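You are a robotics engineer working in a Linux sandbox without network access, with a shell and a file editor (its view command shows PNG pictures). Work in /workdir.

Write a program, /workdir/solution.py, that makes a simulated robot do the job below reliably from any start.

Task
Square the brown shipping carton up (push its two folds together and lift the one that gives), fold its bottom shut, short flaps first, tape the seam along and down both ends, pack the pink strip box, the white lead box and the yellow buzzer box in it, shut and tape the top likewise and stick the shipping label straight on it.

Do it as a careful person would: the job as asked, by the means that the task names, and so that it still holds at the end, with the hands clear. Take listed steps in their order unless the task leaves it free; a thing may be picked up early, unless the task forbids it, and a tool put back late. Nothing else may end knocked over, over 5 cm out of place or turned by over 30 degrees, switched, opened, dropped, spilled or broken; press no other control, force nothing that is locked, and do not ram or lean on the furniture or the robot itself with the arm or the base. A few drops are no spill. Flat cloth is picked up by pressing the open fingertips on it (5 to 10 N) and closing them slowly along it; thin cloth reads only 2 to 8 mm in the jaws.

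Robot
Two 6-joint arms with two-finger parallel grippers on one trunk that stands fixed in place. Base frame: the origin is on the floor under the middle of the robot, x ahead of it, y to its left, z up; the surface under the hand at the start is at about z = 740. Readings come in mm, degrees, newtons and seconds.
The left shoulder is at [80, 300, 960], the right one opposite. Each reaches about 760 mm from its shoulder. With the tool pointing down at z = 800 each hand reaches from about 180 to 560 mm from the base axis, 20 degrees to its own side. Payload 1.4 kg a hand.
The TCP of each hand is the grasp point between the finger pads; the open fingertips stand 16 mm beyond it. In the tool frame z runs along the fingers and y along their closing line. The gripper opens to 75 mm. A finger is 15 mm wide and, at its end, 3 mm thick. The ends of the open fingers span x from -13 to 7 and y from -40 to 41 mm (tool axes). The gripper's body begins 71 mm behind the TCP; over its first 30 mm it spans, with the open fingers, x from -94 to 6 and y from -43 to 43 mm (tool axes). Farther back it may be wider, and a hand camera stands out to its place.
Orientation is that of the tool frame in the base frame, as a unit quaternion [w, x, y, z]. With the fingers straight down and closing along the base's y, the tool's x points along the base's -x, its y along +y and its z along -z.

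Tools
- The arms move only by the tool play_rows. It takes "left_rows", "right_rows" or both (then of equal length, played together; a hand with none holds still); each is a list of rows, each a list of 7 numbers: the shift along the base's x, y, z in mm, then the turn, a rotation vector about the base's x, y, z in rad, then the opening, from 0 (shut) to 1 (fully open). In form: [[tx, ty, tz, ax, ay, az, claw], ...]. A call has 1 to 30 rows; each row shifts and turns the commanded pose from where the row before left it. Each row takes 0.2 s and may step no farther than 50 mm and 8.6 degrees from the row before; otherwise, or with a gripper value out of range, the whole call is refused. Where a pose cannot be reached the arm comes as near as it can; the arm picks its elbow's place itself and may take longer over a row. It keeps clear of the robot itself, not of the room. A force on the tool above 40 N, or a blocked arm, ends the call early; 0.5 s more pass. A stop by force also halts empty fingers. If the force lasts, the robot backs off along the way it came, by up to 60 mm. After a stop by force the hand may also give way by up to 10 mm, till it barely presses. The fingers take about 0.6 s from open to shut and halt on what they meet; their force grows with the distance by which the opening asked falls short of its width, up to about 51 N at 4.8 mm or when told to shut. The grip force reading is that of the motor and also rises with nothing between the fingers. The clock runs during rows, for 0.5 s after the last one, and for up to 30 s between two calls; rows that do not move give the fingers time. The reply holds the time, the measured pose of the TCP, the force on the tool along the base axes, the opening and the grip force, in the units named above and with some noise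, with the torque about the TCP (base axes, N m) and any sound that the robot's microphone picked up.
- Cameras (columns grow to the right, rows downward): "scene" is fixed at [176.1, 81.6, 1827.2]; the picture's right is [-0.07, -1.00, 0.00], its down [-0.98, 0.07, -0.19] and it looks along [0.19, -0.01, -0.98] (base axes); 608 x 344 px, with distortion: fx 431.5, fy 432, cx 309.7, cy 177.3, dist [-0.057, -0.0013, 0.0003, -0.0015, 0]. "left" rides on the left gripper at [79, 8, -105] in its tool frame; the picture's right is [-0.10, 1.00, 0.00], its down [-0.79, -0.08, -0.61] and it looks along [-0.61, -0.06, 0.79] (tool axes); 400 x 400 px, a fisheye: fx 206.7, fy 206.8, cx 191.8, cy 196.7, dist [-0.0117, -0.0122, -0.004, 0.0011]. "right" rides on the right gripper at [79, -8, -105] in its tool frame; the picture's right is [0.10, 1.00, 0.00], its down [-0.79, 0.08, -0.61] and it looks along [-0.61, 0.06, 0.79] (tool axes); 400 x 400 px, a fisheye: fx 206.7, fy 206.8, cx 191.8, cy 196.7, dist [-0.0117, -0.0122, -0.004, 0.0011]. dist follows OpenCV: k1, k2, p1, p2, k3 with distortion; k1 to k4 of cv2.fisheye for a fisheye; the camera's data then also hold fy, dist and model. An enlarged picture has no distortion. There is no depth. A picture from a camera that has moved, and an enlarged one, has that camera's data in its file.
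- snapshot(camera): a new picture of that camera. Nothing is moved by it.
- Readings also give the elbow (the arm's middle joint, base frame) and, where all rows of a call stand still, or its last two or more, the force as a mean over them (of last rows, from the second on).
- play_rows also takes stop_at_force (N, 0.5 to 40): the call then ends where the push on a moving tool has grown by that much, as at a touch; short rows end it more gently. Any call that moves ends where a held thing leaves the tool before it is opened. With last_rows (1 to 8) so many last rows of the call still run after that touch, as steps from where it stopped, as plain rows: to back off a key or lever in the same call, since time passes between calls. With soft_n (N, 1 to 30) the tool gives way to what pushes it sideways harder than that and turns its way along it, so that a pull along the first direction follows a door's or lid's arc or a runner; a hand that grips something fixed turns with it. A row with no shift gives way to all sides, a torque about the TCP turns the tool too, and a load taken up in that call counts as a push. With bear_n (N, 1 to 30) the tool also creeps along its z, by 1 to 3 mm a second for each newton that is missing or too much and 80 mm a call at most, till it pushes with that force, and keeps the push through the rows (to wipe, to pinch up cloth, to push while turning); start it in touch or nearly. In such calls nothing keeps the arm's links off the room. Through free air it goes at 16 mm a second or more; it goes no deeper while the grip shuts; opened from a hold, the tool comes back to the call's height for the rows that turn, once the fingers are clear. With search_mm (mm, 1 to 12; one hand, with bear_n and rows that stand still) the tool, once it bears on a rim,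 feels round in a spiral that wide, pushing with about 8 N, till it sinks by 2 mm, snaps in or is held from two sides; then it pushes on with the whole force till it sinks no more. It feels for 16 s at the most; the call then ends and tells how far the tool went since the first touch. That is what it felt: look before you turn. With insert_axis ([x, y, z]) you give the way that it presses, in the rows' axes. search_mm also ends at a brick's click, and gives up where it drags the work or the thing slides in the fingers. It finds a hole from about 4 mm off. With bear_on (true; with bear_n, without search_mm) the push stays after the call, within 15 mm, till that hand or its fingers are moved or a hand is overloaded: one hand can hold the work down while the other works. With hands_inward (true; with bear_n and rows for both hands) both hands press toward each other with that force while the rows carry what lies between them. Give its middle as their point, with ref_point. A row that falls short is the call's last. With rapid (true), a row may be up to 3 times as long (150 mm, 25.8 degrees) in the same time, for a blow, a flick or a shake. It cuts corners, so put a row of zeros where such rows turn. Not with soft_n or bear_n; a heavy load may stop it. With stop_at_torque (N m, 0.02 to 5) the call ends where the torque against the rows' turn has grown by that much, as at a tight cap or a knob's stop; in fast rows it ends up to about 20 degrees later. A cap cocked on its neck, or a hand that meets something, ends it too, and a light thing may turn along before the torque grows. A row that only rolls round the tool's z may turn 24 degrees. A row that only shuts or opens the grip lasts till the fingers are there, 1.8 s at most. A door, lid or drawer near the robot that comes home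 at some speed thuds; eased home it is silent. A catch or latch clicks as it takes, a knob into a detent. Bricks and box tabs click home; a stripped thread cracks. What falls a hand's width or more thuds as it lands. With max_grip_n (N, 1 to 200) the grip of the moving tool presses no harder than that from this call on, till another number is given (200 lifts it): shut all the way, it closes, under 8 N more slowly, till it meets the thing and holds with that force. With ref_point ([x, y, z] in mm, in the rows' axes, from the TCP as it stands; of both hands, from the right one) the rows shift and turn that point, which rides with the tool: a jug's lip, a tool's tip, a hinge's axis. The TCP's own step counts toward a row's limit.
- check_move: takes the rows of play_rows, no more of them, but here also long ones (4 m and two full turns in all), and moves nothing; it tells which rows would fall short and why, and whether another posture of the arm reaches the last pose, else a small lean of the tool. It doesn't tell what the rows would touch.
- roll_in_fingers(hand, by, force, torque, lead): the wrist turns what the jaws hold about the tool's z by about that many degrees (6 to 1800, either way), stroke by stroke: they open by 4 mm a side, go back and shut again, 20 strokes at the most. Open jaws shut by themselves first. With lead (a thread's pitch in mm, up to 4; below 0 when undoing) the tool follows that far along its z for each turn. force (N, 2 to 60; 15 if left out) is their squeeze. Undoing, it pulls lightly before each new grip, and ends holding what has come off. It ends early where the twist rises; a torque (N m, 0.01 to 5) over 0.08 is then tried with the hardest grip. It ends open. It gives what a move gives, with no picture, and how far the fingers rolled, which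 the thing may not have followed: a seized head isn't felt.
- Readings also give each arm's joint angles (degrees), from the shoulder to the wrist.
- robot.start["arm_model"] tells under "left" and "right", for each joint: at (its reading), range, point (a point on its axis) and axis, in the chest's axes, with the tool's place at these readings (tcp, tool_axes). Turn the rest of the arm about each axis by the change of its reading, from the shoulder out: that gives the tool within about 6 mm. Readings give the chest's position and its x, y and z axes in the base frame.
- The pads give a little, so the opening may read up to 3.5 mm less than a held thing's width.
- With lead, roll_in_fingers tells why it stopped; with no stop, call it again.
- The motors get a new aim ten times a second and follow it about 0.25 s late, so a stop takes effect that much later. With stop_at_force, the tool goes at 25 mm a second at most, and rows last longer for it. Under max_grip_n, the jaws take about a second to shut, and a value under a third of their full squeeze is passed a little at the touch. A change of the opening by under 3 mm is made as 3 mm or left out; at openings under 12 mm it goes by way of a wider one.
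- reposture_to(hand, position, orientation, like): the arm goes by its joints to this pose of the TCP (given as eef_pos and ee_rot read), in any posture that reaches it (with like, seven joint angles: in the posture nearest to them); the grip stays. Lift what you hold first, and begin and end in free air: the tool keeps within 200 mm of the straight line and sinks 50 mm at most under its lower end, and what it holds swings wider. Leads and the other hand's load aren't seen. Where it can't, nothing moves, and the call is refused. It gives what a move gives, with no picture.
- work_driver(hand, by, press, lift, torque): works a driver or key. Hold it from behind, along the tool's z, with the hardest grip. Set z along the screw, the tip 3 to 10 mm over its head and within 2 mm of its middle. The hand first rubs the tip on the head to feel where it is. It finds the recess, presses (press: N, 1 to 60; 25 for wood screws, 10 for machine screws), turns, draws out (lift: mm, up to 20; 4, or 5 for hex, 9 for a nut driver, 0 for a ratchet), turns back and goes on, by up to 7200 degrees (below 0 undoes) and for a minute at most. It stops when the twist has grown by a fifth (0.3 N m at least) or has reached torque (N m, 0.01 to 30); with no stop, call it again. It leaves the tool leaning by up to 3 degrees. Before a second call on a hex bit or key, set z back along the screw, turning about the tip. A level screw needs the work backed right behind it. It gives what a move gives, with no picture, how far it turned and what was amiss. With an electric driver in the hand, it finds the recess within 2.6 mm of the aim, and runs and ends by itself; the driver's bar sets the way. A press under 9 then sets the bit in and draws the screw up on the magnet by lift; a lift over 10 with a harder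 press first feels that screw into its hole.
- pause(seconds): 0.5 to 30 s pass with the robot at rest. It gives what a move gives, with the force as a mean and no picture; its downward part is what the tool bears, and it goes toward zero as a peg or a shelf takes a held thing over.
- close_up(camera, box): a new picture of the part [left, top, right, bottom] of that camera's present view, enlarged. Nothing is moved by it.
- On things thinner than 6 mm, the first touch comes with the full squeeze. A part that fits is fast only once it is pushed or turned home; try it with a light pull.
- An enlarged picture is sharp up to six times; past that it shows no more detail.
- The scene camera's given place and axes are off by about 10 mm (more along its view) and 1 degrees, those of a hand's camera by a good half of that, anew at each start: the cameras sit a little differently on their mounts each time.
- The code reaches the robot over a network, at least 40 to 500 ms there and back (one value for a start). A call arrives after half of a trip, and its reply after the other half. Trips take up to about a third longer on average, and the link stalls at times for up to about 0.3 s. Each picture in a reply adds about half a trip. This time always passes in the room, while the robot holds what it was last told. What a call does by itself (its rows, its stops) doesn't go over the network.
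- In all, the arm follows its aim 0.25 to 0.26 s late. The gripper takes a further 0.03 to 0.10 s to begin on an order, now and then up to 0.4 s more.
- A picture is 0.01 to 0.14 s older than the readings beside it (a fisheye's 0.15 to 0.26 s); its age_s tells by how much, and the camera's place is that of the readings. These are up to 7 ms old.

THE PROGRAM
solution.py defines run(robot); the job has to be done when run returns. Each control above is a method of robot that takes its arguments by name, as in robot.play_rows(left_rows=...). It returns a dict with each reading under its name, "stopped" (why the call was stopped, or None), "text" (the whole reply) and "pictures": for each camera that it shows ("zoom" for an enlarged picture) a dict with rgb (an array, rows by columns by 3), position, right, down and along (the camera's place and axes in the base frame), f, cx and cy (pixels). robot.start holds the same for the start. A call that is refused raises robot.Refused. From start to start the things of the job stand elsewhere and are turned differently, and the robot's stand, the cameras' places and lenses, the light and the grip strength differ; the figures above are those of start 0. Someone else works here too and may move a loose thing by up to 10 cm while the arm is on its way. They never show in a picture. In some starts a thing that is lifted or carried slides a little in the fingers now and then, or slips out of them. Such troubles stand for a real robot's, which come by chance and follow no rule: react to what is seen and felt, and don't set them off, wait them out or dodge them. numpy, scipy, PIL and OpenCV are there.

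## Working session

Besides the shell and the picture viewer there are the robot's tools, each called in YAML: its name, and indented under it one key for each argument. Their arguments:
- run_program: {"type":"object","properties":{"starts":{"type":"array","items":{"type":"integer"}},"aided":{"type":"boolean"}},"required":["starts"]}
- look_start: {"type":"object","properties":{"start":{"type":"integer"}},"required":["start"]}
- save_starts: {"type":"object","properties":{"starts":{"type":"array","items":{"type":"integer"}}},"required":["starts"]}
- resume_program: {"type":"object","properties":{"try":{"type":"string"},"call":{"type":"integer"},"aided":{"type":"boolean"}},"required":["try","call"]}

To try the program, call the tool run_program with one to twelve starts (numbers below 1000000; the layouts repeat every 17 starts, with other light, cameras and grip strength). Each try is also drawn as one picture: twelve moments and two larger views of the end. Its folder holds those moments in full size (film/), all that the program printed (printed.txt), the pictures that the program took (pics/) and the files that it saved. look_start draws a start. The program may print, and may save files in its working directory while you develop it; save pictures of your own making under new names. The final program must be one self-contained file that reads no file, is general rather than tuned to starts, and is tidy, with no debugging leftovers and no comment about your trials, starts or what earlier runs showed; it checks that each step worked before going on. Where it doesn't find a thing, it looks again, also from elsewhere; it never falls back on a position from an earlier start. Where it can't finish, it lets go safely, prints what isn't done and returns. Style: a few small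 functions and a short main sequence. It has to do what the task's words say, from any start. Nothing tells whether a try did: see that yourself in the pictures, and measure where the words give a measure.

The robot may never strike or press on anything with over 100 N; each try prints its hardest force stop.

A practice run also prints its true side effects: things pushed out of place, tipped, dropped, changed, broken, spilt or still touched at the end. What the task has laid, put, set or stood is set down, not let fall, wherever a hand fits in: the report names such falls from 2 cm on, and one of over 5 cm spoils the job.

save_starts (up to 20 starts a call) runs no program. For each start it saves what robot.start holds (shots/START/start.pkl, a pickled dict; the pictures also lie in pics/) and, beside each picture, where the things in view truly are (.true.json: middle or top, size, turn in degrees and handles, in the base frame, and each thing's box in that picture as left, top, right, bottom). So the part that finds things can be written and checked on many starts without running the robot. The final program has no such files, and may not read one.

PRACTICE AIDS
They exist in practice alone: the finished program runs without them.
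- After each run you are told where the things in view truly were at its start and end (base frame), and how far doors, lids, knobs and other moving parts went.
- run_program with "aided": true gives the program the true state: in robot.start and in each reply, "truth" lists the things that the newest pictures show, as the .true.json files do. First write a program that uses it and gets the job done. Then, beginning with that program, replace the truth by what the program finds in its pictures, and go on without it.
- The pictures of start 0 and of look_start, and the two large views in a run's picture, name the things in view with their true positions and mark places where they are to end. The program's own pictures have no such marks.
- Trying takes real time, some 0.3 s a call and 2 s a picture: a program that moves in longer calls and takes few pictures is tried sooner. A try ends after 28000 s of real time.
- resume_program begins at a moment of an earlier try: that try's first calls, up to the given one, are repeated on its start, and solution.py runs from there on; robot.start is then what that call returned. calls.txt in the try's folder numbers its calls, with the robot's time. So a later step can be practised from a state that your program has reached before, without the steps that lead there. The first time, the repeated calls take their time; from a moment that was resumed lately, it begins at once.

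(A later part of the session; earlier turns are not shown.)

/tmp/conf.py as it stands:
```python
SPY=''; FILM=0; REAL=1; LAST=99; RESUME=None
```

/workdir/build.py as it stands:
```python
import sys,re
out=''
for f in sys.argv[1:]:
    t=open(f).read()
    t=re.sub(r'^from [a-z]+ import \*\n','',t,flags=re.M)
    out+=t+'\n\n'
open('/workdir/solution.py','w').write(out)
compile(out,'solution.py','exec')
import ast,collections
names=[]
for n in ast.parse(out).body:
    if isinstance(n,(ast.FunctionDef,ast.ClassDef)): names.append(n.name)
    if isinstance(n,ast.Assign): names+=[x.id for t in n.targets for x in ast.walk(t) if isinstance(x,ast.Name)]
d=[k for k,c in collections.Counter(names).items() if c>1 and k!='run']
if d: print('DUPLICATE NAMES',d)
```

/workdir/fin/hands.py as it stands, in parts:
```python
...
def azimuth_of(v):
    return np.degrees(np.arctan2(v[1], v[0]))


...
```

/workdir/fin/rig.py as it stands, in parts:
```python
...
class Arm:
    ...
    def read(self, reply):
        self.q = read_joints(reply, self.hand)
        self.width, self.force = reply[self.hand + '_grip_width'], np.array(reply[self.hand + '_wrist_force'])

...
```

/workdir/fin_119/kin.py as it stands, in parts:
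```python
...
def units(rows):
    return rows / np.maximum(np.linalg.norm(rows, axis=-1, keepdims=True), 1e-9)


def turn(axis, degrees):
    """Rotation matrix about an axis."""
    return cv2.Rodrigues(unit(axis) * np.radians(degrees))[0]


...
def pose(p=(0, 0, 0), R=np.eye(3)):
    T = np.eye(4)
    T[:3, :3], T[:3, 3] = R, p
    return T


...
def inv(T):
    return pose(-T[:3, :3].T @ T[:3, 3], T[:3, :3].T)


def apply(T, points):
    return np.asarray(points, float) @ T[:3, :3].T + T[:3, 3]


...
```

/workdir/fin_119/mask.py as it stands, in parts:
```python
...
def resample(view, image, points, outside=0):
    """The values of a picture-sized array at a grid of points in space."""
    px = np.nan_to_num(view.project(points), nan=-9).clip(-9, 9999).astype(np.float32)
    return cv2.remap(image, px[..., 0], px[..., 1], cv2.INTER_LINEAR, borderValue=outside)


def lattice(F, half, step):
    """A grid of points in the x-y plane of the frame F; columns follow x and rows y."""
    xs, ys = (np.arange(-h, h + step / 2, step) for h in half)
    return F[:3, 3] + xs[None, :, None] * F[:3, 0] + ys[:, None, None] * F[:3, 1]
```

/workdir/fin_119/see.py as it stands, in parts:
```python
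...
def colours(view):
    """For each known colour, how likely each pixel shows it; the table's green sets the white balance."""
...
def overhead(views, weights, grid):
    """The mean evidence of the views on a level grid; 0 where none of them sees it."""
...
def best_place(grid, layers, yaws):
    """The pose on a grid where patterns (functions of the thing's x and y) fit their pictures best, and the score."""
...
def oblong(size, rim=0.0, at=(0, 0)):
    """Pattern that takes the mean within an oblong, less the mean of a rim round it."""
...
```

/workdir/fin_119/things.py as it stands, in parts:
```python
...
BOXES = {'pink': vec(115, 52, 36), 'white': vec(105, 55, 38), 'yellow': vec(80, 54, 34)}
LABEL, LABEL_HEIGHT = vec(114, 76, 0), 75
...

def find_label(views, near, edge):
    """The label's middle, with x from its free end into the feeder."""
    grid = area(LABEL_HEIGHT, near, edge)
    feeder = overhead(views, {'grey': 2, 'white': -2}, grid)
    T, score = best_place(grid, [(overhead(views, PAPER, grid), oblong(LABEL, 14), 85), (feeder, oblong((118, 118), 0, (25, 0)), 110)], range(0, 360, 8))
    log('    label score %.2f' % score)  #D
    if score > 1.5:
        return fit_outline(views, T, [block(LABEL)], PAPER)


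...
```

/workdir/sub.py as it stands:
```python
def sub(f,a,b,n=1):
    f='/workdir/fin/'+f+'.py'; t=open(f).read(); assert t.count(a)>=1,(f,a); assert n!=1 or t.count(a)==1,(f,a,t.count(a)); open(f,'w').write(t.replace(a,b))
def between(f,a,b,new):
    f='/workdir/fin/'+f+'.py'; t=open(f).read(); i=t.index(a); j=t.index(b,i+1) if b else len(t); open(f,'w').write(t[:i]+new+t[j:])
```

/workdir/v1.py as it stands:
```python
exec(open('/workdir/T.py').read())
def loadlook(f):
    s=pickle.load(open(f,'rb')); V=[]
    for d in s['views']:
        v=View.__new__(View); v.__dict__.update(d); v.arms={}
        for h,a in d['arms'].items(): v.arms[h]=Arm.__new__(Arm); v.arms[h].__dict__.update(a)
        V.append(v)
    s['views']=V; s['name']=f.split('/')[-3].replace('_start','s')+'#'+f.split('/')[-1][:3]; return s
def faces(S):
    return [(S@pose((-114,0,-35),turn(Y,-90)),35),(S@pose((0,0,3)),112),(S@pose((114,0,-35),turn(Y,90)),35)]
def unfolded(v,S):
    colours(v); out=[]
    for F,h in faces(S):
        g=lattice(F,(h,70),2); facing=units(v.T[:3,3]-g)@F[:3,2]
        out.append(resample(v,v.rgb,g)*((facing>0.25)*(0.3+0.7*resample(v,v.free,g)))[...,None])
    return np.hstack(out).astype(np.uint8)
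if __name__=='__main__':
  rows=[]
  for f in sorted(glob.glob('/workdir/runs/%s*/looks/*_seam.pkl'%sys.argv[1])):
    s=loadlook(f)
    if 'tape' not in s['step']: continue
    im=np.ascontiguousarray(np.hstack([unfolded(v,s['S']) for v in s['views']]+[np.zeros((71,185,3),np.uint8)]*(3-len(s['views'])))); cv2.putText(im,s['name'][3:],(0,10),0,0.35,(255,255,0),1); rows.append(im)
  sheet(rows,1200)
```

View /workdir/pics/m.png

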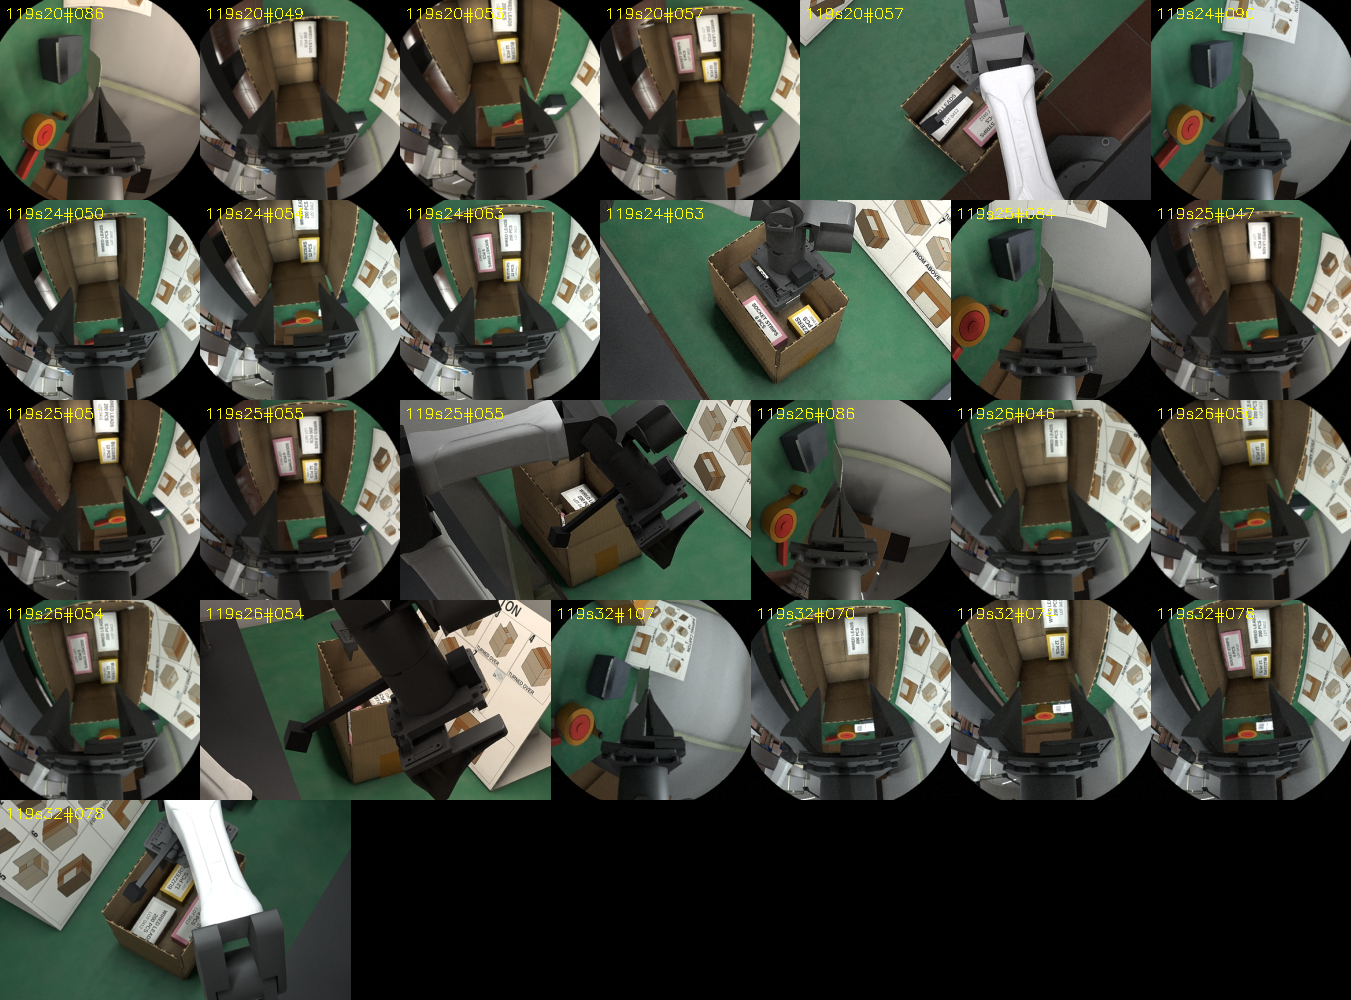

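```bash
cd /workdir; python3 - <<'E'
from sub import *
sub('things','''def find_label(views, near, edge):''','''def covered(views, weights, T, size):
    """How much of a level oblong shows these colours."""
    return overhead(views, weights, lattice(T, size[:2] / 2 - 6, 4)).mean()


def tape_contrast(view, F, half):
    """Along a face of the carton, how much more orange its middle is than its sides; nan where it is not seen."""
    colours(view)
    grid = lattice(F, (half, 48), 4)
    seen = resample(view, view.free, grid) * (units(view.T[:3, 3] - grid) @ F[:3, 2] > 0.15)
    logs = 100 * np.log(resample(view, cv2.GaussianBlur(view.rgb.astype(np.float32), (0, 0), 1), grid) + 2)
    hue = logs[..., 0] - logs[..., 2]
    return np.where(seen.min(0) > 0.9, np.median(hue[9:16], 0) - np.median(np.r_[hue[:4], hue[-4:]], 0), np.nan)


def bare_lengths(views, S):
    """The millimetres without tape down the left end, along the seam and down the right end of the opening S."""
    faces = [(S @ pose((-114, 0, -20), turn(Y, -90)), 14), (S @ pose(3 * Z), 102), (S @ pose((114, 0, -20), turn(Y, 90)), 14)]
    lengths = []
    for F, half in faces:
        contrast = np.abs([tape_contrast(view, F, half) for view in views])
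        near = np.isfinite(contrast[[view.camera != 'scene' for view in views]]).any(0)
        lengths.append(4 * (near & ~(contrast > 11).any(0)).sum())
    return lengths


def label_on(views, S):
    """The label's pose in the frame S of the carton's top, or None."""
    grid = lattice(pose(S[:3, 3] + 3 * Z), (190, 190), 3)
    top = (np.abs(apply(inv(S), grid)[..., :2]) < (125, 90)).all(-1)
    T, score = best_place(grid, [(overhead(views, {'white': 1}, grid) * top, oblong(LABEL, 12), 85)], range(0, 180, 3))
    log('    label on top %.2f' % score)  #D
    return inv(S) @ T if score > 0.3 else None


def find_label(views, near, edge):''')
E
cat > v6.py <<'E'
exec(open("/workdir/v1.py").read().split("\nif __na"+"me__")[0])
def log(*a): print(*a,end=' ')
PL={'white':(-52,37),'yellow':(61,37),'pink':(0,-35)}
for d in sorted(glob.glob('/workdir/runs/%s*'%sys.argv[1])):
  print(d.split('/')[-1],end=' ')
  for f in sorted(glob.glob(d+'/looks/*_seam.pkl')):
    s=loadlook(f); print(s['step'][:2],[int(x) for x in bare_lengths(s['views'],s['S'])] if 'tape' in s['step'] else '',end=' '); L=label_on(s['views'],s['S']); print(None if L is None else (L[:2,3],'%.0f'%azimuth_of(L[:3,0])),end='; ')
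  for f,name in zip(sorted(glob.glob(d+'/looks/*_packed.pkl')),PL):
    s=loadlook(f); print(name[0],*['%.2f'%covered(s['views'],{'grey':1,'pink':1,'yellow':1},s['S']@pose((*PL[k],BOXES[k][2]-96)),BOXES[k]) for k in PL],end=' ')
  for f in glob.glob(d+'/looks/*_label_up.pkl'):
    s=loadlook(f); n=int(f.split('/')[-1][:3]); p=loadlook(glob.glob(d+'/looks/%03d_*'%(n-1))[0]); F=p['found']
    print('feeder',*['%.2f'%covered([v for v in q['views'] if v.camera=='right'],w,F,LABEL) for q in (p,s) for w in ({'white':1},{'white':2,'grey':-1,'green':-1})],end='')
  print()
E
python3 v6.py 119
```

```text
119_start17 04 [0, 0, 0]     label on top 0.08 None; 
119_start18 
119_start19 
119_start20 04 [0, 0, 0]     label on top 0.03 None; 09 [0, 0, 0]     label on top 0.01 None; 11      label on top 0.80 (array([-10. , -33.5]), '180'); w 0.98 0.04 0.03 y 0.82 0.82 0.03 p 0.98 0.81 0.97 feeder 0.80 0.78 0.00 -0.96
119_start21 04 [0, 0, 0]     label on top 0.08 None; 09 [0, 0, 0]     label on top 0.07 None; 11      label on top 0.76 (array([ -4.8, -33.7]), '178'); w 0.98 0.04 0.03 y 0.78 0.81 0.04 p 0.98 0.79 0.97 feeder 0.81 0.81 0.00 -0.97
119_start23 
119_start24 04 [0, 0, 0]     label on top 0.04 None; 09 [0, 0, 0]     label on top 0.03 None; 11      label on top 0.82 (array([  2.1, -34.2]), '180'); w 0.97 0.04 0.03 y 0.81 0.78 0.04 p 0.97 0.78 0.97 feeder 0.82 0.82 0.00 -0.96
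119_start25 04 [0, 0, 0]     label on top 0.05 None; 09 [0, 0, 0]     label on top 0.07 None; 11      label on top 0.67 (array([  7.9, -31.6]), '176'); w 0.98 0.04 0.03 y 0.86 0.85 0.04 p 0.98 0.80 0.97 feeder 0.83 0.82 0.00 -0.96
119_start26 04 [32, 112, 0]     label on top 0.14 None; 09 [0, 0, 0]     label on top 0.08 None; 11      label on top 0.77 (array([ -6.2, -30.4]), '176'); w 0.98 0.03 0.03 y 0.78 0.84 0.04 p 0.98 0.78 0.97 feeder 0.83 0.76 0.00 -0.97
119_start30 04 [0, 0, 0]     label on top 0.08 None; 09 [0, 0, 0]     label on top 0.05 None; 11      label on top 0.85 (array([ -4. , -36.8]), '180'); w 0.98 0.03 0.03 y 0.77 0.81 0.03 p 0.97 0.79 0.97 feeder 0.76 0.75 0.00 -0.96
119_start32 04 [32, 0, 0]     label on top 0.06 None; 09 [0, 0, 0]     label on top 0.03 None; 11      label on top 0.84 (array([  5.4, -39.7]), '-177'); w 0.98 0.04 0.04 y 0.69 0.81 0.04 p 0.98 0.83 0.97 feeder 0.44 0.43 0.00 -0.95
119_start33 04 [0, 0, 0]     label on top 0.08 None; 09 [0, 0, 0]     label on top 0.07 None; 11      label on top 0.83 (array([  2.3, -34.2]), '-180'); w 0.98 0.03 0.02 y 0.80 0.81 0.03 p 0.98 0.80 0.97 feeder 0.82 0.82 0.00 -0.96
```

```bash
cd /workdir; ls; wc -l fin/*.py; cat d.sh
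```

```text
L.py
T.py
b.sh
ba.pkl
ba1.py
ba2.py
ba3.py
build.py
c1.py
c2.py
c3.py
cal3.py
cal4.py
calfit.py
calfit2.py
cand.pkl
ck.py
d.sh
dall.sh
des.py
des2.py
dry.py
dshow.sh
fin
fin_117
fin_119
gh.py
k1.py
k2.py
k3.py
k4.py
lay.py
layouts.pkl
layouts.py
legs.py
lg.sh
lib.py
lk.py
m.sh
m1.py
m2.py
m3.py
mont.py
n1.py
n2.py
n3.py
n4.py
off.py
p_-.pkl
p_g.pkl
p_gB.pkl
p_gL.pkl
p_gb.pkl
p_gf.pkl
p_gs.pkl
pics
q1.py
q2.py
q3.py
runs
s1.py
s2.py
s3.py
s4.py
s5.py
s6.py
s7.py
s8.py
shots
show.sh
sm.py
solution.py
src
start0
sub.py
t1.py
t10.py
t11.py
t12.py
t13.py
t14.py
t15.py
t16.py
t17.py
t18.py
t19.py
t2.py
t3.py
t4.py
t5.py
t6.py
t7.py
t8.py
t9.py
tf.py
tt.py
tv.py
v1.py
v2.py
v3.py
v4.py
v5.py
v6.py
   108 fin/cal.py
    46 fin/cam.py
    76 fin/carton.py
   117 fin/dev.py
   338 fin/fold.py
   213 fin/handle.py
   123 fin/hands.py
   284 fin/job.py
   136 fin/kin.py
    49 fin/mask.py
    71 fin/plan.py
   260 fin/rig.py
   126 fin/see.py
   125 fin/things.py
   115 fin/track.py
   226 fin/world.py
    22 fin/x1.py
    18 fin/x2.py
  2453 total
# d.sh REAL LAST [run step]
cd /workdir; echo "SPY='$SPY'; FILM=${FILM:-0}; REAL=$1; LAST=$2; RESUME=$([ -n "$3" ] && echo "('$3',$4)" || echo None)" > /tmp/conf.py
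python3 build.py fin/{kin,cam,plan,rig,mask,cal,see,things,carton,hands,track,world,handle,fold,job,dev}.py /tmp/conf.py
[ -n "$3" ] && python3 -c "
import pickle; print('resume at call',pickle.load(open('/workdir/runs/$3/ck%02d.pkl'%$4,'rb'))['dev']['n'])"; true
```

```bash
cd /workdir; cat fin/job.py
```

```text
from fold import *

TAPE_RUN = {'up': [(126, -52, 25), (126, -34, 25), (126, -16, 25)],
            'over': [(132, -4, 25), (132, 22, 24), (112, 26, 23), (96, 24, 22), (94, 20, 22)],
            'first half': [(92, 14, 22), (65, 14, 21), (35, 14, 20), (5, 14, 18)],
            'second half': [(-25, 14, 6), (-60, 14, -10), (-92, 14, -25)],
            'edge': [(-104, 14, -30)],
            'round': [(-120, 22, -38), (-138, 16, -48), (-138, -16, -55), (-134, -22, -55)],
            'down': [(-126, -22, -55), (-126, -40, -55), (-126, -56, -55)],
            'cut': [(-132, -58, -28)],
            'away': [(-160, -72, -25)]}
TIPPING = [(0, 882), (15, 898), (30, 903), (45, 898), (60, 880), (72, 855), (80, 835), (82, 819)]


def taping_poses(S):
    run = [TAPE_RUN[part][-1] for part in ('second half', 'down', 'away')] + [TAPE_RUN['round'][2], (140, -52, 25)]
    return {'right': [gun_at(S, *step) @ GRIP_TO_TAPE for step in run],
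            'left': [end_tool(S, 'left', (80, 0, 3), 34), side_tool(S, (10, 100, 25)), side_tool(S, (40, 50, 25))]}


def gun_room(S, blocks):
    """How far the running gun and its hand keep from the room, the robot and the arm that holds the carton."""
    start, end = gun_at(S, 150, -52, 25), [gun_at(S, *step) for step in TAPE_RUN['edge'] + TAPE_RUN['round'] + TAPE_RUN['down'][2:]]
    guns, holder = np.vstack([gun_bulk(G) for G in end]), whole_arm('left', side_tool(S, (40, 50, 0)), 0)
    fingers = np.vstack([balls('right', joints_for('right', G @ GRIP_TO_TAPE)[0], 22)[:12] for G in end])
    return min(clearance(gun_bulk(start), blocks[1:]), clearance(guns, blocks[1:], holder) + 12, clearance(fingers, [], holder) - 38)


def run_gun(rig, S, part, pressing=NONE, speed=35):
    """Run the roller along a part of the seam with a force given in the carton's axes; gives S shifted to where the roller felt it."""
    arm, force = rig.arms['right'], S[:3, :3] @ pressing
    way = units(force)
    for step in TAPE_RUN[part]:
        rig.firm({'right': [gun_at(S, *step) @ arm.hold]}, {'right': force}, {'right': way}, speed=speed, spin=14 if part == 'cut' else 25)
        S = shifted(S, way * np.clip(0.7 * way @ (apply(arm.at(), arm.point) - apply(arm.aim, arm.point)), -2, 4))
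    gunlog(rig, S, part)  #D
    return S


def hold_shut(rig):
    """Hold the long flaps down with the left hand and bring the gun before the carton's right end."""
    S = reach(rig, lambda S: {'left': end_tool(S, 'left', (80, 0, 68), 34)}, 1, 'near', 'far')
    rig.move({'left': end_tool(S, 'left', (80, 0, 20), 34)}, push={'left': -6 * Z}, speed=40)
    rig.move({'left': end_tool(S, 'left', (80, 0, 3), 34)}, {'left': 40 / 75}, {'left': -14 * Z}, speed=30)
    note_carton(rig, rig.carton.changed(near=90, far=90))
    S = reach(rig, lambda S: {'right': gun_at(S, 160, -30, 25) @ rig.arms['right'].hold}, None, 'near', 'far')
    check(min(rig.carton.angles['near'], rig.carton.angles['far']) > 72, 'the long flaps are not held shut')
    return S


def lay_tape(rig, S):
    """Tape up the right end, along the seam and down the left end, and cut; the left hand makes way and holds the carton."""
    left = rig.arms['left']
    gunlog(rig, S, 'ready')  #D
    rig.move({'right': gun_at(S, 140, -52, 25) @ rig.arms['right'].hold})
    rig.settle('right')
    run_gun(rig, S, 'up', -5 * X, 25)
    run_gun(rig, S, 'over')
    felt = run_gun(rig, S, 'first half', -6 * Z)
    rig.move({'left': [shifted(left.aim, 25 * Z), shifted(left.aim, 35 * Z + 70 * S[:3, 1]), side_tool(S, (-50, 135, 25))]}, {'left': 0}, {'left': NONE})
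    felt = run_gun(rig, felt, 'second half', -6 * Z)
    rig.move({'left': [side_tool(S, (10, 100, 25)), side_tool(S, (40, 50, 25))]})
    rig.move({'left': side_tool(S, (40, 50, 0))}, push={'left': -12 * Z}, speed=40)
    run_gun(rig, felt, 'edge', -6 * Z)
    run_gun(rig, felt, 'round')
    felt = run_gun(rig, felt, 'down', 5 * X, 25)
    run_gun(rig, felt, 'cut', 3 * X)
    rig.relax('right')
    run_gun(rig, felt, 'away', speed=30)
    rig.relax('right')
    rig.move({'left': [side_tool(S, (40, 55, 30)), side_tool(S, (-30, 130, 30))]}, push={'left': NONE})


def look_at_seam(rig):
    """Pictures of the seam and of both its ends."""
    S = rig.carton.S
    for hand in SIDE:
        bring_camera(rig, hand, apply(S, (-SIDE[hand] * 114, 0, -10)), S[:3, :3] @ unit((-SIDE[hand], 0, 0.6)))
    views = glance(rig, S[:3, 3])
    keep('seam', views, S=S, angles=rig.carton.angles)  #D
    return views


def tape_seam(rig):
    """Tape the seam that is uppermost, along it and down both ends."""
    usual = Carton(seam_frame(390, -80, rig.carton.S[2, 3], 45), **rig.carton.angles)
    slide_carton(rig, *site(rig, usual, taping_poses, (0, -4, 4, -8, 8, -12, 12), gun_room))
    go_to_posture(rig, 'left')
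    take_gun(rig)
    lift(rig, 'right', by=90 * Z)
    lay_tape(rig, hold_shut(rig))
    go_to_posture(rig, 'left')
    lift(rig, 'right', by=150 * Z)
    rig.travel('right', shifted(rig.things['gun'] @ rig.arms['right'].hold, 70 * Z))
    put(rig, 'gun', rig.things['gun'])
    see_carton(rig)
    look_at_seam(rig)
    see_carton(rig, 'near', 'far')
    check(min(rig.carton.angles['near'], rig.carton.angles['far']) > 70, 'the tape does not hold the seam')
    note_carton(rig, rig.carton.changed(near=90, far=90))


def tipping_poses(S):
    frames = [pose((*S[:2, 3], z), S[:3, :3] @ turn(X, -angle)) for angle, z in TIPPING[::2] + TIPPING[-1:]]
    return {hand: [clamp_tool(frames[0], hand, 30)] + [clamp_tool(K, hand) for K in frames] + [clamp_tool(frames[-1], hand, 25)] for hand in SIDE}


def tip_over(rig):
    """Tip the carton on its side between both hands."""
    goal, will_do = site(rig, Carton(seam_frame(415, 0, BOTTOM_UP), **rig.carton.angles), tipping_poses)
    slide_carton(rig, goal, will_do)

    def clamps(K, out=0):
        return {hand: clamp_tool(K, hand, out) for hand in SIDE}
    K = reach(rig, lambda S: clamps(shifted(S, -51.5 * Z), 30), 0.73) @ pose(-51.5 * Z)
    rig.move(clamps(K, 12))
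    rig.settle(*SIDE)
    rig.move(clamps(K), push={hand: SIDE[hand] * 10 * K[:3, 0] for hand in SIDE}, speed=30)
    note_carton(rig, Carton(pose((*goal[:2, 3], TABLE + 79), goal[:3, :3] @ turn(X, -90)) @ pose(50.5 * Z), **rig.carton.angles).turned_over())
    way = [pose((*G[:2, 3], z), G[:3, :3] @ turn(X, -angle)) for angle, z in TIPPING for G in [blend(K, goal, angle / 82)]]
    rig.move({hand: [clamps(G)[hand] for G in way] for hand in SIDE}, speed=60)
    status(rig, 'tipped')  #D
    rig.move({hand: [clamps(way[-1], 12)[hand], shifted(clamps(way[-1], 25)[hand], 20 * Z)] for hand in SIDE}, push=dict.fromkeys(SIDE, NONE), speed=60)
    see_carton(rig)
    lift(rig, *SIDE, by=70 * Z)
    go_to_posture(rig, 'right')


def packing_tool(S, name, height=0):
    """The hand with a box at this height over its place in the carton; it leans, as it is wider than the box."""
    (along, lean), off, tilt = BOX_PLACES[name]
    aside = np.sign(lean) * np.interp(height, (48, 130), (16, 6))
    T = S @ pose((along, aside, BOXES[name][2] / 2 - 92 + height), turn(Z, 180)) @ box_grip(BOXES[name], off, tilt)
    T = about(T[:3, 3], S[:3, 1], np.interp(height, (85, 130, 180), (tilt, min(tilt, 0), min(tilt, -6))) - tilt) @ T
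    return about(T[:3, 3] + 72 * Z, S[:3, 0], lean * np.interp(height, (48, 130), (1, 0))) @ T


def packing_poses(S):
    return {'left': [short_tool(S, 'left', 0)] + [packing_tool(S, name, 180) for name in BOXES], 'right': [short_tool(S, 'right', 0)]}


def packing_site(rig):
    return site(rig, Carton(seam_frame(385, 45, UPRIGHT), other=90), packing_poses)


def turn_over(rig):
    """Tip the carton on its side, then stand it on its bottom by a top flap."""
    if not rig.carton.angles['other']:
        tip_over(rig)
    if rig.carton.lies():
        stand_up(rig, packing_site(rig)[0], -5)
        rig.move({'left': rig.arms['left'].aim}, {'left': 0.7}, {'left': NONE}, rest=2)
        lift(rig, 'left', by=-55 * rig.arms['left'].aim[:3, 2])
        see_carton(rig, *FLAPS)


def lower_box(rig, name):
    """Lower the held box to the carton's floor; tells whether it got there."""
    left = rig.arms['left']
    S = reach(rig, lambda S: {'left': packing_tool(S, name, 180)}, None)
    for height in (130, 85, 48, 22, -2):
        rig.move({'left': packing_tool(S, name, height)}, speed=70 if height > 30 else 35)
        rig.settle('left', tries=2 if height > 0 else 0)
        status(rig, 'down %d' % height, ['left'])  #D
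        if left.at()[2, 3] > left.aim[2, 3] + 13:
            rig.move({'left': [packing_tool(S, name, back) for back in (48, 85, 130, 180) if back > height]})
            return False
    release(rig, name)
    del rig.things[name]
    rig.move({'left': [packing_tool(S, name, height) for height in (35, 85, 130, 175)]})
    return True


def fetch_box(rig, name):
    clear_site(rig)
    return pick(rig, name, packing_grip(rig, name, rig.things[name])[0])


def pack(rig):
    """Set the three boxes down side by side in the carton."""
    for name in BOX_PLACES:
        if name in rig.things:
            check(any(fetch_box(rig, name) for _ in range(4)), 'the %s box could not be picked up' % name)
            check(any(lower_box(rig, name) for _ in range(3)), 'the %s box does not go into the carton' % name)
            see_carton(rig)
            boxlog(rig)  #D


def label_tool(S, grip, back, height):
    return S @ pose((-back, -29, height + 2), turn(Z, 180)) @ grip


def label_pull(F, azimuth, pitch):
    """The hand before the label's free end, on it, and peeling it off the feeder."""
    grip = F @ label_grip(azimuth, pitch)
    return [F @ label_grip(azimuth, pitch, -30), grip, shifted(grip, -25 * F[:3, 0] + 20 * Z), shifted(F @ label_grip(azimuth, pitch - 8), -40 * F[:3, 0] + 120 * Z)]


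def take_label(rig):
    """Slide the carton to where it can be labelled, and pull the label off the feeder."""
    ways = itertools.product(range(-40, 41, 10), (30, 22, 38, 46))
    way, value = choose(ways, lambda w: 0.1 * abs(w[0]) + 0.2 * abs(w[1] - 30), lambda w: ease(rig, 'right', label_pull(rig.things['label'], *w), solid(rig, 'label'), 40))
    log('label grip', way, value)  #D
    grip = label_grip(way[0], way[1] + 2)
    usual = Carton(seam_frame(400, 20, UPRIGHT, 0), **rig.carton.angles)
    slide_carton(rig, *site(rig, usual, lambda S: {'right': [label_tool(S, grip, 23, 110), label_tool(S, grip, 0, 6), label_tool(S, grip, -50, 22)]}, range(-30, 31, 10)))
    go_to_posture(rig, 'left')
    F = reach_thing(rig, 'right', 'label', label_grip(*way, -30), 40 / 75)
    check(F is not None, 'the label feeder has moved')
    rig.move({'right': F @ label_grip(*way)}, speed=40)
    rig.settle('right')
    rig.grip({'right': 0})
    rig.move({'right': label_pull(F, *way)[2:]}, speed=50)
    labellog(rig, 'up')  #D
    rig.arms['right'].carry('label', grip, [(*apply(grip, (-3, 0, z)), 42) for z in (40, 90)])


def stick_label(rig):
    """Lay the label on the top, along the seam, and press it on."""
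    right = rig.arms['right']
    if right.load is None:
        take_label(rig)
    grip = right.hold
    S = reach(rig, lambda S: {'right': label_tool(S, grip, 23, 112)}, None)
    labellog(rig, 'over')  #D
    for back, height in ((23, 85), (15, 60), (5, 35), (0, 15), (0, 6)):
        rig.move({'right': label_tool(S, grip, back, height)}, speed=40)
        rig.settle('right')

    def dab(along, height):
        return aimed(apply(S, (along, -29, height + 5)), -68, 48)
    rig.travel('left', dab(-40, 40), 0)
    rig.move({'left': dab(-40, 0)}, push={'left': -7 * Z}, speed=30)
    rig.move({'right': label_tool(S, grip, 0, 11)}, {'right': 14 / 75})
    rig.move({'right': shifted(label_tool(S, grip, 0, 22), -47 * unit(right.aim[:3, 2] * (1, 1, 0)))}, speed=30)
    right.carry(None)
    go_to_posture(rig, 'right')
    for along in (0, 40):
        lift(rig, 'left', by=14 * Z)
        rig.move({'left': dab(along, 14)})
        rig.move({'left': dab(along, 0)}, push={'left': -7 * Z}, speed=30)
        status(rig, 'dab', ['left'])  #D
    lift(rig, 'left')
    labellog(rig, 'end')  #D
    look_at_seam(rig)  #D


def withdraw(rig):
    for hand in SIDE:
        go_to_posture(rig, hand)


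def attempt(rig, step, tries=4):
    """Do a step; after a mishap let go, look again and take the step up from where things stand."""
    for k in range(tries):
        try:
            if k and rig.carton is not None:
                find_carton(rig)
                for name in list(rig.things):
                    locate(rig, name)
            return step(rig)
        except (Failed, rig.robot.Refused) as mishap:
            log('MISHAP', mishap, 'call', DEV['n'])  #D
            let_go(rig)
            if k == tries - 1:
                raise Failed(mishap)


STEPS = [(survey, 'finding the things'), (erect, 'squaring the carton up'),
         (fold_bottom_short_flaps, "folding the bottom's short flaps"), (fold_long_flaps, "folding the bottom's long flaps"),
         (tape_seam, 'taping the bottom'), (turn_over, 'turning the carton over'), (pack, 'packing the boxes'),
         (fold_top_short_flaps, "folding the top's short flaps"), (fold_long_flaps, "folding the top's long flaps"),
         (tape_seam, 'taping the top'), (put_gun_back, 'putting the tape gun back'), (stick_label, 'sticking the label on'),
         (withdraw, 'drawing the hands back')]


def run(robot):
    rig = Rig(robot)
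    for k, (step, _) in enumerate(STEPS):
        try:
            attempt(rig, step)
        except Failed as mishap:
            print('Stopped, as %s. Not done: %s.' % (mishap, ', '.join(aim for _, aim in STEPS[k:])))
            return
```

```bash
cd /workdir; cat fin/rig.py fin/plan.py
```

```text
from kin import *
from cam import *
from plan import *

JOINT_LAG = vec(0.3, 1.0, 0.9, 0.7, 0.9, 0.6)
JOINT_GIVE = vec(0.06, 0.085, 0.06, 0.42, 0.65, 0.5)
JOINT_SPRING = np.radians(vec(80, 80, 80, 10, 10, 10))
MOST_TRIM = vec(3.5, 3.5, 3.5, 14, 14, 8)
TIP = vec(-3, 0, 16)


class Failed(Exception):
    """A step of the job did not work."""


def check(fine, what):
    if not fine:
        raise Failed(what)


def weight_torques(hand, q):
    """Rough torque (N m) of the arm's own weight about each joint."""
    T, points, directions = chain(hand, q)
    masses = vec(1.3, 0.9, 0.45, 0.35, 0.55, 0.1)
    places = np.vstack([(points[1:4] + points[2:5]) / 2, apply(T, [(-44, 0, -150), (-44, 0, -90), (70, 0, -110)])])
    first = [0, 0, 1, 2, 3, 4]
    moments = np.array([masses[k:] @ (places[k:] - points[j]) for j, k in enumerate(first)])
    return 0.00981 * (moments[:, 0] * directions[:, 1] - moments[:, 1] * directions[:, 0])


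class Arm:
    """One arm: its calibration, its aim, the push it keeps up and what was last commanded."""

    def __init__(self, hand, reply):
        self.hand = hand
        self.offset, self.mount = np.zeros(6), np.eye(4)
        self.claw = min(1.0, reply[hand + '_grip_width'] / 75)
        self.least_width, self.adrift = 0.0, False
        self.carry(None)
        self.read(reply)
        self.rest_here(reply)

    def carry(self, name, grip=np.eye(4), spheres=(), weight=0.0, middle=(0, 0, 0), point=None):
        """Note what the hand holds with this grip: spheres round it, its weight, its middle and its working point."""
        back = inv(grip)
        self.load, self.hold, self.held = name, grip, [(*apply(back, sphere[:3]), sphere[3]) for sphere in spheres]
        self.weight, self.weight_at, self.point = weight, apply(back, middle), TIP if point is None else apply(back, point)

    def rest_here(self, reply):
        """At the start and after a stop, the commanded pose is the measured one."""
        self.sent = read_pose(reply, self.hand)
        self.push, self.lead, self.trim = np.zeros(3), np.zeros(6), np.zeros(6)
        self.aim = self.at()

    def read(self, reply):
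        self.q = read_joints(reply, self.hand)
        self.width, self.force = reply[self.hand + '_grip_width'], np.array(reply[self.hand + '_wrist_force'])

    def error(self, q):
        return self.offset + JOINT_GIVE * weight_torques(self.hand, q)

    def strain(self):
        """Degrees by which the joints trail their command beyond friction."""
        trail = joints_for(self.hand, self.sent)[0] - self.q
        return trail - np.clip(trail, -JOINT_LAG, JOINT_LAG)

    def at(self):
        """Where the tool truly is."""
        return chain(self.hand, self.q + self.error(self.q) - JOINT_GIVE * JOINT_SPRING * self.strain())[0]

    def motor_joints(self, T):
        q = joints_for(self.hand, T)[0]
        return q - self.error(q)

    def margin(self, T):
        q, free = joints_for(self.hand, T)
        q = q - self.offset
        return min((q - JOINT_LOW).min(), (JOINT_HIGH - q).min()) + min(0.0, free + 2)

    def effort(self, q, push):
        """Extra joint angles that make the tool push with this force and bear its load."""
        T, points, directions = chain(self.hand, q)
        moments = np.cross(apply(T, self.point) - points, push) + np.cross(apply(T, self.weight_at) - points, self.weight * Z)
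        return (moments * directions).sum(1) / 1000 * (1 / JOINT_SPRING + JOINT_GIVE)

    def command(self, T, push):
        """The pose to command, led a little so that joint friction does not leave the tool behind."""
        q = self.motor_joints(T)
        self.lead = np.clip(self.lead + np.clip(4 * (q - self.motor_joints(self.aim)), -1.2, 1.2), -JOINT_LAG, JOINT_LAG)
        self.aim, self.push = T, push
        return self.pose_for(q + self.lead + self.trim + self.effort(q, push))

    def pose_for(self, q):
        return chain(self.hand, np.clip(q, JOINT_LOW + 0.7, JOINT_HIGH - 0.7))[0]

    def row(self, T):
        step = np.r_[T[:3, 3] - self.sent[:3, 3], rotvec(T[:3, :3] @ self.sent[:3, :3].T), self.claw]
        self.sent, self.least_width = T, 0.0 if self.claw else self.least_width
        return step.tolist()


class Rig:
    def __init__(self, robot):
        self.robot, self.reply = robot, robot.start
        self.arms = {hand: Arm(hand, robot.start) for hand in SIDE}
        self.blocks, self.things, self.scene_shift = {}, {}, np.eye(4)
        self.moved = self.corners_bent = False
        self.scene = self.edge = self.wall = self.carton = self.last_seen = self.gun_home = None

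    def take(self, reply):
        self.reply = reply
        for arm in self.arms.values():
            arm.read(reply)

    def send(self, commands, **options):
        """Play commanded poses, one a row; steps that are too long for a row are split. Tells whether nothing stopped them."""
        fine = {h: [self.arms[h].sent] for h in commands}
        for goals in zip(*commands.values()):
            starts = [poses[-1] for poses in fine.values()]
            parts = int(max(max(gap(a, b) / vec(48, 8.3)) for a, b in zip(starts, goals))) + 1
            for poses, a, b in zip(fine.values(), starts, goals):
                poses += [blend(a, b, (k + 1) / parts) for k in range(parts)]
        for i in range(1, len(poses), 30):
            self.take(self.robot.play_rows(**{h + '_rows': [self.arms[h].row(T) for T in fine[h][i:i + 30]] for h in fine}, **options))
            stop, self.moved = self.reply['stopped'] or '', True
            short = re.findall(r'(left|right) hand out of reach.*?row (\d+).*?short by ([\d.]+)', self.reply['text'])
            slipped = [h for h, arm in self.arms.items() if arm.width < arm.least_width]
            log('STOP', stop, short, slipped) if stop or short or slipped else 0  #D
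            if 'left the tool' in stop and not slipped:
                row = min(i + int(re.search(r'row (\d+)', stop)[1]), len(poses) - 1)
                rest = {h: fine[h][row:] if h in fine else [arm.sent] * (len(poses) - row) for h, arm in self.arms.items()}
                for h, arm in self.arms.items():
                    arm.sent = read_pose(self.reply, h)
                return self.send(rest, **options)
            for arm in self.arms.values() if stop else ():
                arm.rest_here(self.reply)
            check(not slipped, 'something slipped out of the fingers')
            if stop:
                return False
            if short:
                row = i + int(short[0][1])
                for h in fine:
                    self.arms[h].sent = fine[h][row - 1]
                for h, _, missing in short:
                    before, aim = fine[h][row - 2:row]
                    self.arms[h].sent, self.arms[h].adrift = blend(aim, before, min(1, float(missing) / max(1, gap(aim, before)[0]))), True
                return row < len(poses) and self.send({h: fine[h][row:] for h in fine}, **options)
        return True

    def anchor(self, hand):
        """After a row that fell short the commanded pose is not known; this sets it anew, in free air."""
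        arm = self.arms[hand]
        x, y, z, w = Rotation.from_matrix(arm.sent[:3, :3]).as_quat()
        with suppress(self.robot.Refused):
            self.take(self.robot.reposture_to(hand=hand, position=arm.sent[:3, 3].tolist(), orientation=[w, x, y, z], like=list(self.reply[hand + '_joint angles'])))
            arm.adrift = False
        log('ANCHOR', hand, arm.adrift, joints_for(hand, arm.sent)[0] - arm.q, self.reply['text'][:200])  #D

    def move(self, paths, claw=None, push=None, speed=100.0, spin=25.0, rest=0, **options):
        """Both hands pass their poses together, at mm and degrees a second at most, and build up a push."""
        size = max(len(p) if isinstance(p, list) else 1 for p in paths.values())

        def spread(first, values):
            values = [first] + (values if isinstance(values, list) else [values])
            return values + values[-1:] * (size + 1 - len(values))
        pushes = {h: spread(self.arms[h].push, (push or {}).get(h, self.arms[h].push)) for h in paths}
        paths = {h: spread(self.arms[h].aim, p) for h, p in paths.items()}
        seconds = [max(max(*(gap(paths[h][k], paths[h][k + 1]) / vec(speed, spin)),
                           np.linalg.norm(pushes[h][k + 1] - pushes[h][k]) / 20, 1e-4) for h in paths) for k in range(size)]
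        clock = np.r_[0, np.cumsum(seconds)]
        marks = np.interp(np.linspace(0, clock[-1], int(np.ceil(clock[-1] / 0.2)) + 1)[1:], clock, np.arange(size + 1))
        marks = [(min(int(m), size - 1), m - min(int(m), size - 1)) for m in list(marks) + [size] * rest]
        commands = {}
        for h, p in paths.items():
            arm, f = self.arms[h], pushes[h]
            arm.claw = (claw or {}).get(h, arm.claw)
            poses = [blend(p[k], p[k + 1], s) for k, s in marks]
            worst = min(poses, key=arm.margin)
            log('UNREACHABLE', h, worst[:3, 3], joints_for(h, worst)) if arm.margin(worst) < 0 else 0  #D
            check(arm.margin(worst) > min(0, arm.margin(arm.aim)) - 9, 'the %s hand cannot reach its place' % h)
            commands[h] = [arm.command(T, f[k] + s * (f[k + 1] - f[k])) for T, (k, s) in zip(poses, marks)]
        return self.send(commands, **options)

    def room(self, hand, skip=()):
        """A function that tells how far spheres of this arm keep from everything known."""
        other = self.arms['left' if hand == 'right' else 'right']
        others = whole_arm(other.hand, other.aim, other.width, other.held)
        blocks = FIXED + [b for name, b in self.blocks.items() if name not in skip]
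        return lambda spheres: clearance(spheres, blocks, others)

    def travel(self, hand, goal, claw=None, speed=170, spin=35):
        """A planned move through free air."""
        arm = self.arms[hand]
        width = max(arm.width, 75 * (claw or 0))
        way, free = plan_path(joints_for(hand, arm.aim)[0], joints_for(hand, goal)[0], lambda q: balls(hand, q, width, arm.held), self.room(hand))
        log('TIGHT', hand, free, goal[:3, 3]) if free < 0 else 0  #D
        if self.move({hand: [chain(hand, q)[0] for q in way]}, None if claw is None else {hand: claw}, speed=speed, spin=spin) and arm.adrift:
            self.anchor(hand)

    def settle(self, *hands, within=2.0, tries=3):
        """Small corrections in free air until the tools are at their aims."""
        for _ in range(tries):
            commands = {}
            for h in hands:
                arm = self.arms[h]
                if np.linalg.norm(apply(arm.at(), arm.point) - apply(arm.aim, arm.point)) > within:
                    goal = arm.motor_joints(arm.aim)
                    held = arm.trim + arm.effort(goal, arm.push)
                    miss, pull = goal - arm.q, joints_for(h, arm.sent)[0] - held - arm.q
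                    way = np.sign(miss)
                    lead = way * np.clip(way * pull, 0.7 * JOINT_LAG, 3 * JOINT_LAG)
                    arm.lead = np.where(np.abs(miss) > 0.15, lead, pull - miss)
                    commands[h] = [arm.pose_for(goal + arm.lead + held)]
            if not commands:
                break
            self.send(commands)

    def firm(self, paths, push=None, bearing=None, limit=1.0, **options):
        """Like move, but after each pose the command is led by what the tools lag, except along a bearing direction."""
        for goals in zip(*paths.values()):
            if not self.move(dict(zip(paths, goals)), push=push, **options):
                return False
            for h in paths:
                arm, free = self.arms[h], (bearing or {}).get(h, np.zeros(3))
                off = apply(arm.at(), arm.point) - apply(arm.aim, arm.point)
                miss = arm.motor_joints(shifted(arm.aim, free * (free @ off))) - arm.q
                arm.trim = np.clip(arm.trim + 0.8 * (miss - np.clip(miss, -0.3, 0.3)), -limit * MOST_TRIM, limit * MOST_TRIM)
        return True

    def relax(self, *hands):
        for h in hands:
            self.arms[h].trim = np.zeros(6)

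    def grip(self, claw, **options):
        for h, opening in claw.items():
            self.arms[h].claw = opening
        return self.send({h: [self.arms[h].sent] for h in claw}, **options)

    def look(self, camera, box=None):
        """A picture, taken at rest, with the camera's corrected pose."""
        if self.moved and camera in self.arms:
            self.take(self.robot.pause(seconds=0.5))
            self.moved = False
        if box is None:
            reply = self.robot.snapshot(camera=camera)
        else:
            reply = self.robot.close_up(camera=camera, box=[int(b) for b in box])
        view = View(reply['pictures'][camera if box is None else 'zoom'])
        view.camera, view.given = camera, view.T
        view.arms = {h: copy.copy(arm) for h, arm in self.arms.items()}
        view.truth, view.time = reply.get('truth'), self.reply['time']  #D
        self.correct(view)
        return view

    def correct(self, view):
        if view.camera in view.arms:
            arm = view.arms[view.camera]
            view.T = arm.at() @ inv(chain(arm.hand, arm.q)[0]) @ view.given @ arm.mount
        else:
            view.T = self.scene_shift @ view.given
from kin import *

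TABLE = 740.0
FIXED = [(pose((0, 0, TABLE - 200)), (2000, 2000, 200)), (pose((0, 0, 672)), (182, 430, 200)),
         (pose((60, 300, 900)), (62, 62, 85)), (pose((60, -300, 900)), (62, 62, 85)), (pose((-40, 0, 1300)), (40, 70, 500))]


def balls(hand, q, width, held=()):
    """Spheres (x, y, z, radius) that cover the hand, the forearm and what the hand holds."""
    T, points, _ = chain(hand, q)
    finger = [(-3, 2, 9, 8), (-7, 6, -12, 13), (-10, 12, -38, 17), (-38, 10, -45, 15), (-10, 24, -72, 20), (-72, 16, -72, 20)]
    own = [(x, s * (y + width / 2), z, r) for x, y, z, r in finger for s in (1, -1)]
    own += [(x, y, -86, 21) for x in (-9, -44, -79) for y in (-28, 28)]
    own += [(79, 8 * SIDE[hand], -105, 22), (38, 0, -118, 14), (-44, 0, -130, 38), (-85, 0, -125, 26)]
    own = np.array(own + list(held), float)
    own[:, :3] = apply(T, own[:, :3])
    arm = [np.r_[points[4], 40]] + [np.r_[points[3] + s * (points[2] - points[3]), 40] for s in (0, 0.25, 0.5, 0.75, 1)]
    return np.vstack([own, arm])


def whole_arm(hand, T, width, held=()):
    """Spheres that also cover the upper arm, for the other arm to keep clear of."""
    q = joints_for(hand, T)[0]
    points = chain(hand, q)[1]
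    return np.vstack([balls(hand, q, width, held)] + [np.r_[points[1] + s * (points[2] - points[1]), 40] for s in (0, 0.25, 0.5, 0.75)])


def clearance(spheres, blocks, others=None):
    """Least distance of spheres from blocks (pose, half sizes) and from other spheres."""
    least = np.inf
    for T, half in blocks:
        d = np.abs((spheres[:, :3] - T[:3, 3]) @ T[:3, :3]) - half
        least = min(least, (np.linalg.norm(d.clip(0), axis=1) + d.max(1).clip(None, 0) - spheres[:, 3]).min())
    if others is not None:
        apart = np.linalg.norm(spheres[:, None, :3] - others[:, :3], axis=2) - spheres[:, 3:] - others[:, 3]
        least = min(least, apart.min() - 10)
    return least


def plan_path(start, goal, shape, room, want=22.0):
    """Joint angles from start to goal that keep shape(q) clear by room(spheres), with as few bends as needed."""
    ends = [(shape(q), room(shape(q))) for q in (start, goal)]

    def steps(a, b):
        return np.linspace(a, b, int(np.abs(b - a).max() / 3) + 2)[1:]

    def slack(way, floor):
        least = 0.0
        for q in way[np.argsort(np.arange(len(way)) * 0.618 % 1)]:
            s = shape(q)
            need = min([want] + [free - 2 + 0.12 * np.abs(s - end).max() for end, free in ends])
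            least = min(least, room(s) - need)
            if least <= floor:
                break
        return least
    random = np.random.default_rng(0)
    high = vec((start[0] + goal[0]) / 2, -5, 80, 50, 0, (start[5] + goal[5]) / 2)
    best, score = None, -np.inf
    for k in range(500):
        shares = [(), (0.5,), (0.15, 0.85)][min(k, 1 + k % 2)]
        lift, wide = random.uniform(0, min(1, 0.15 + k / 60)), min(35, 4 + k / 6)
        vias = [start + s * (goal - start) for s in shares]
        vias = [np.clip(q + lift * (high - q) + random.normal(0, wide, 6) * (1, .6, .8, 1, 1, 1), JOINT_LOW + 6, JOINT_HIGH - 6) for q in vias]
        corners = [start] + vias + [goal]
        way = np.vstack([steps(a, b) for a, b in zip(corners, corners[1:])])
        free = slack(way, score)
        if free > score:
            best, score = way, free
        if score >= 0:
            break
    return best, score
```

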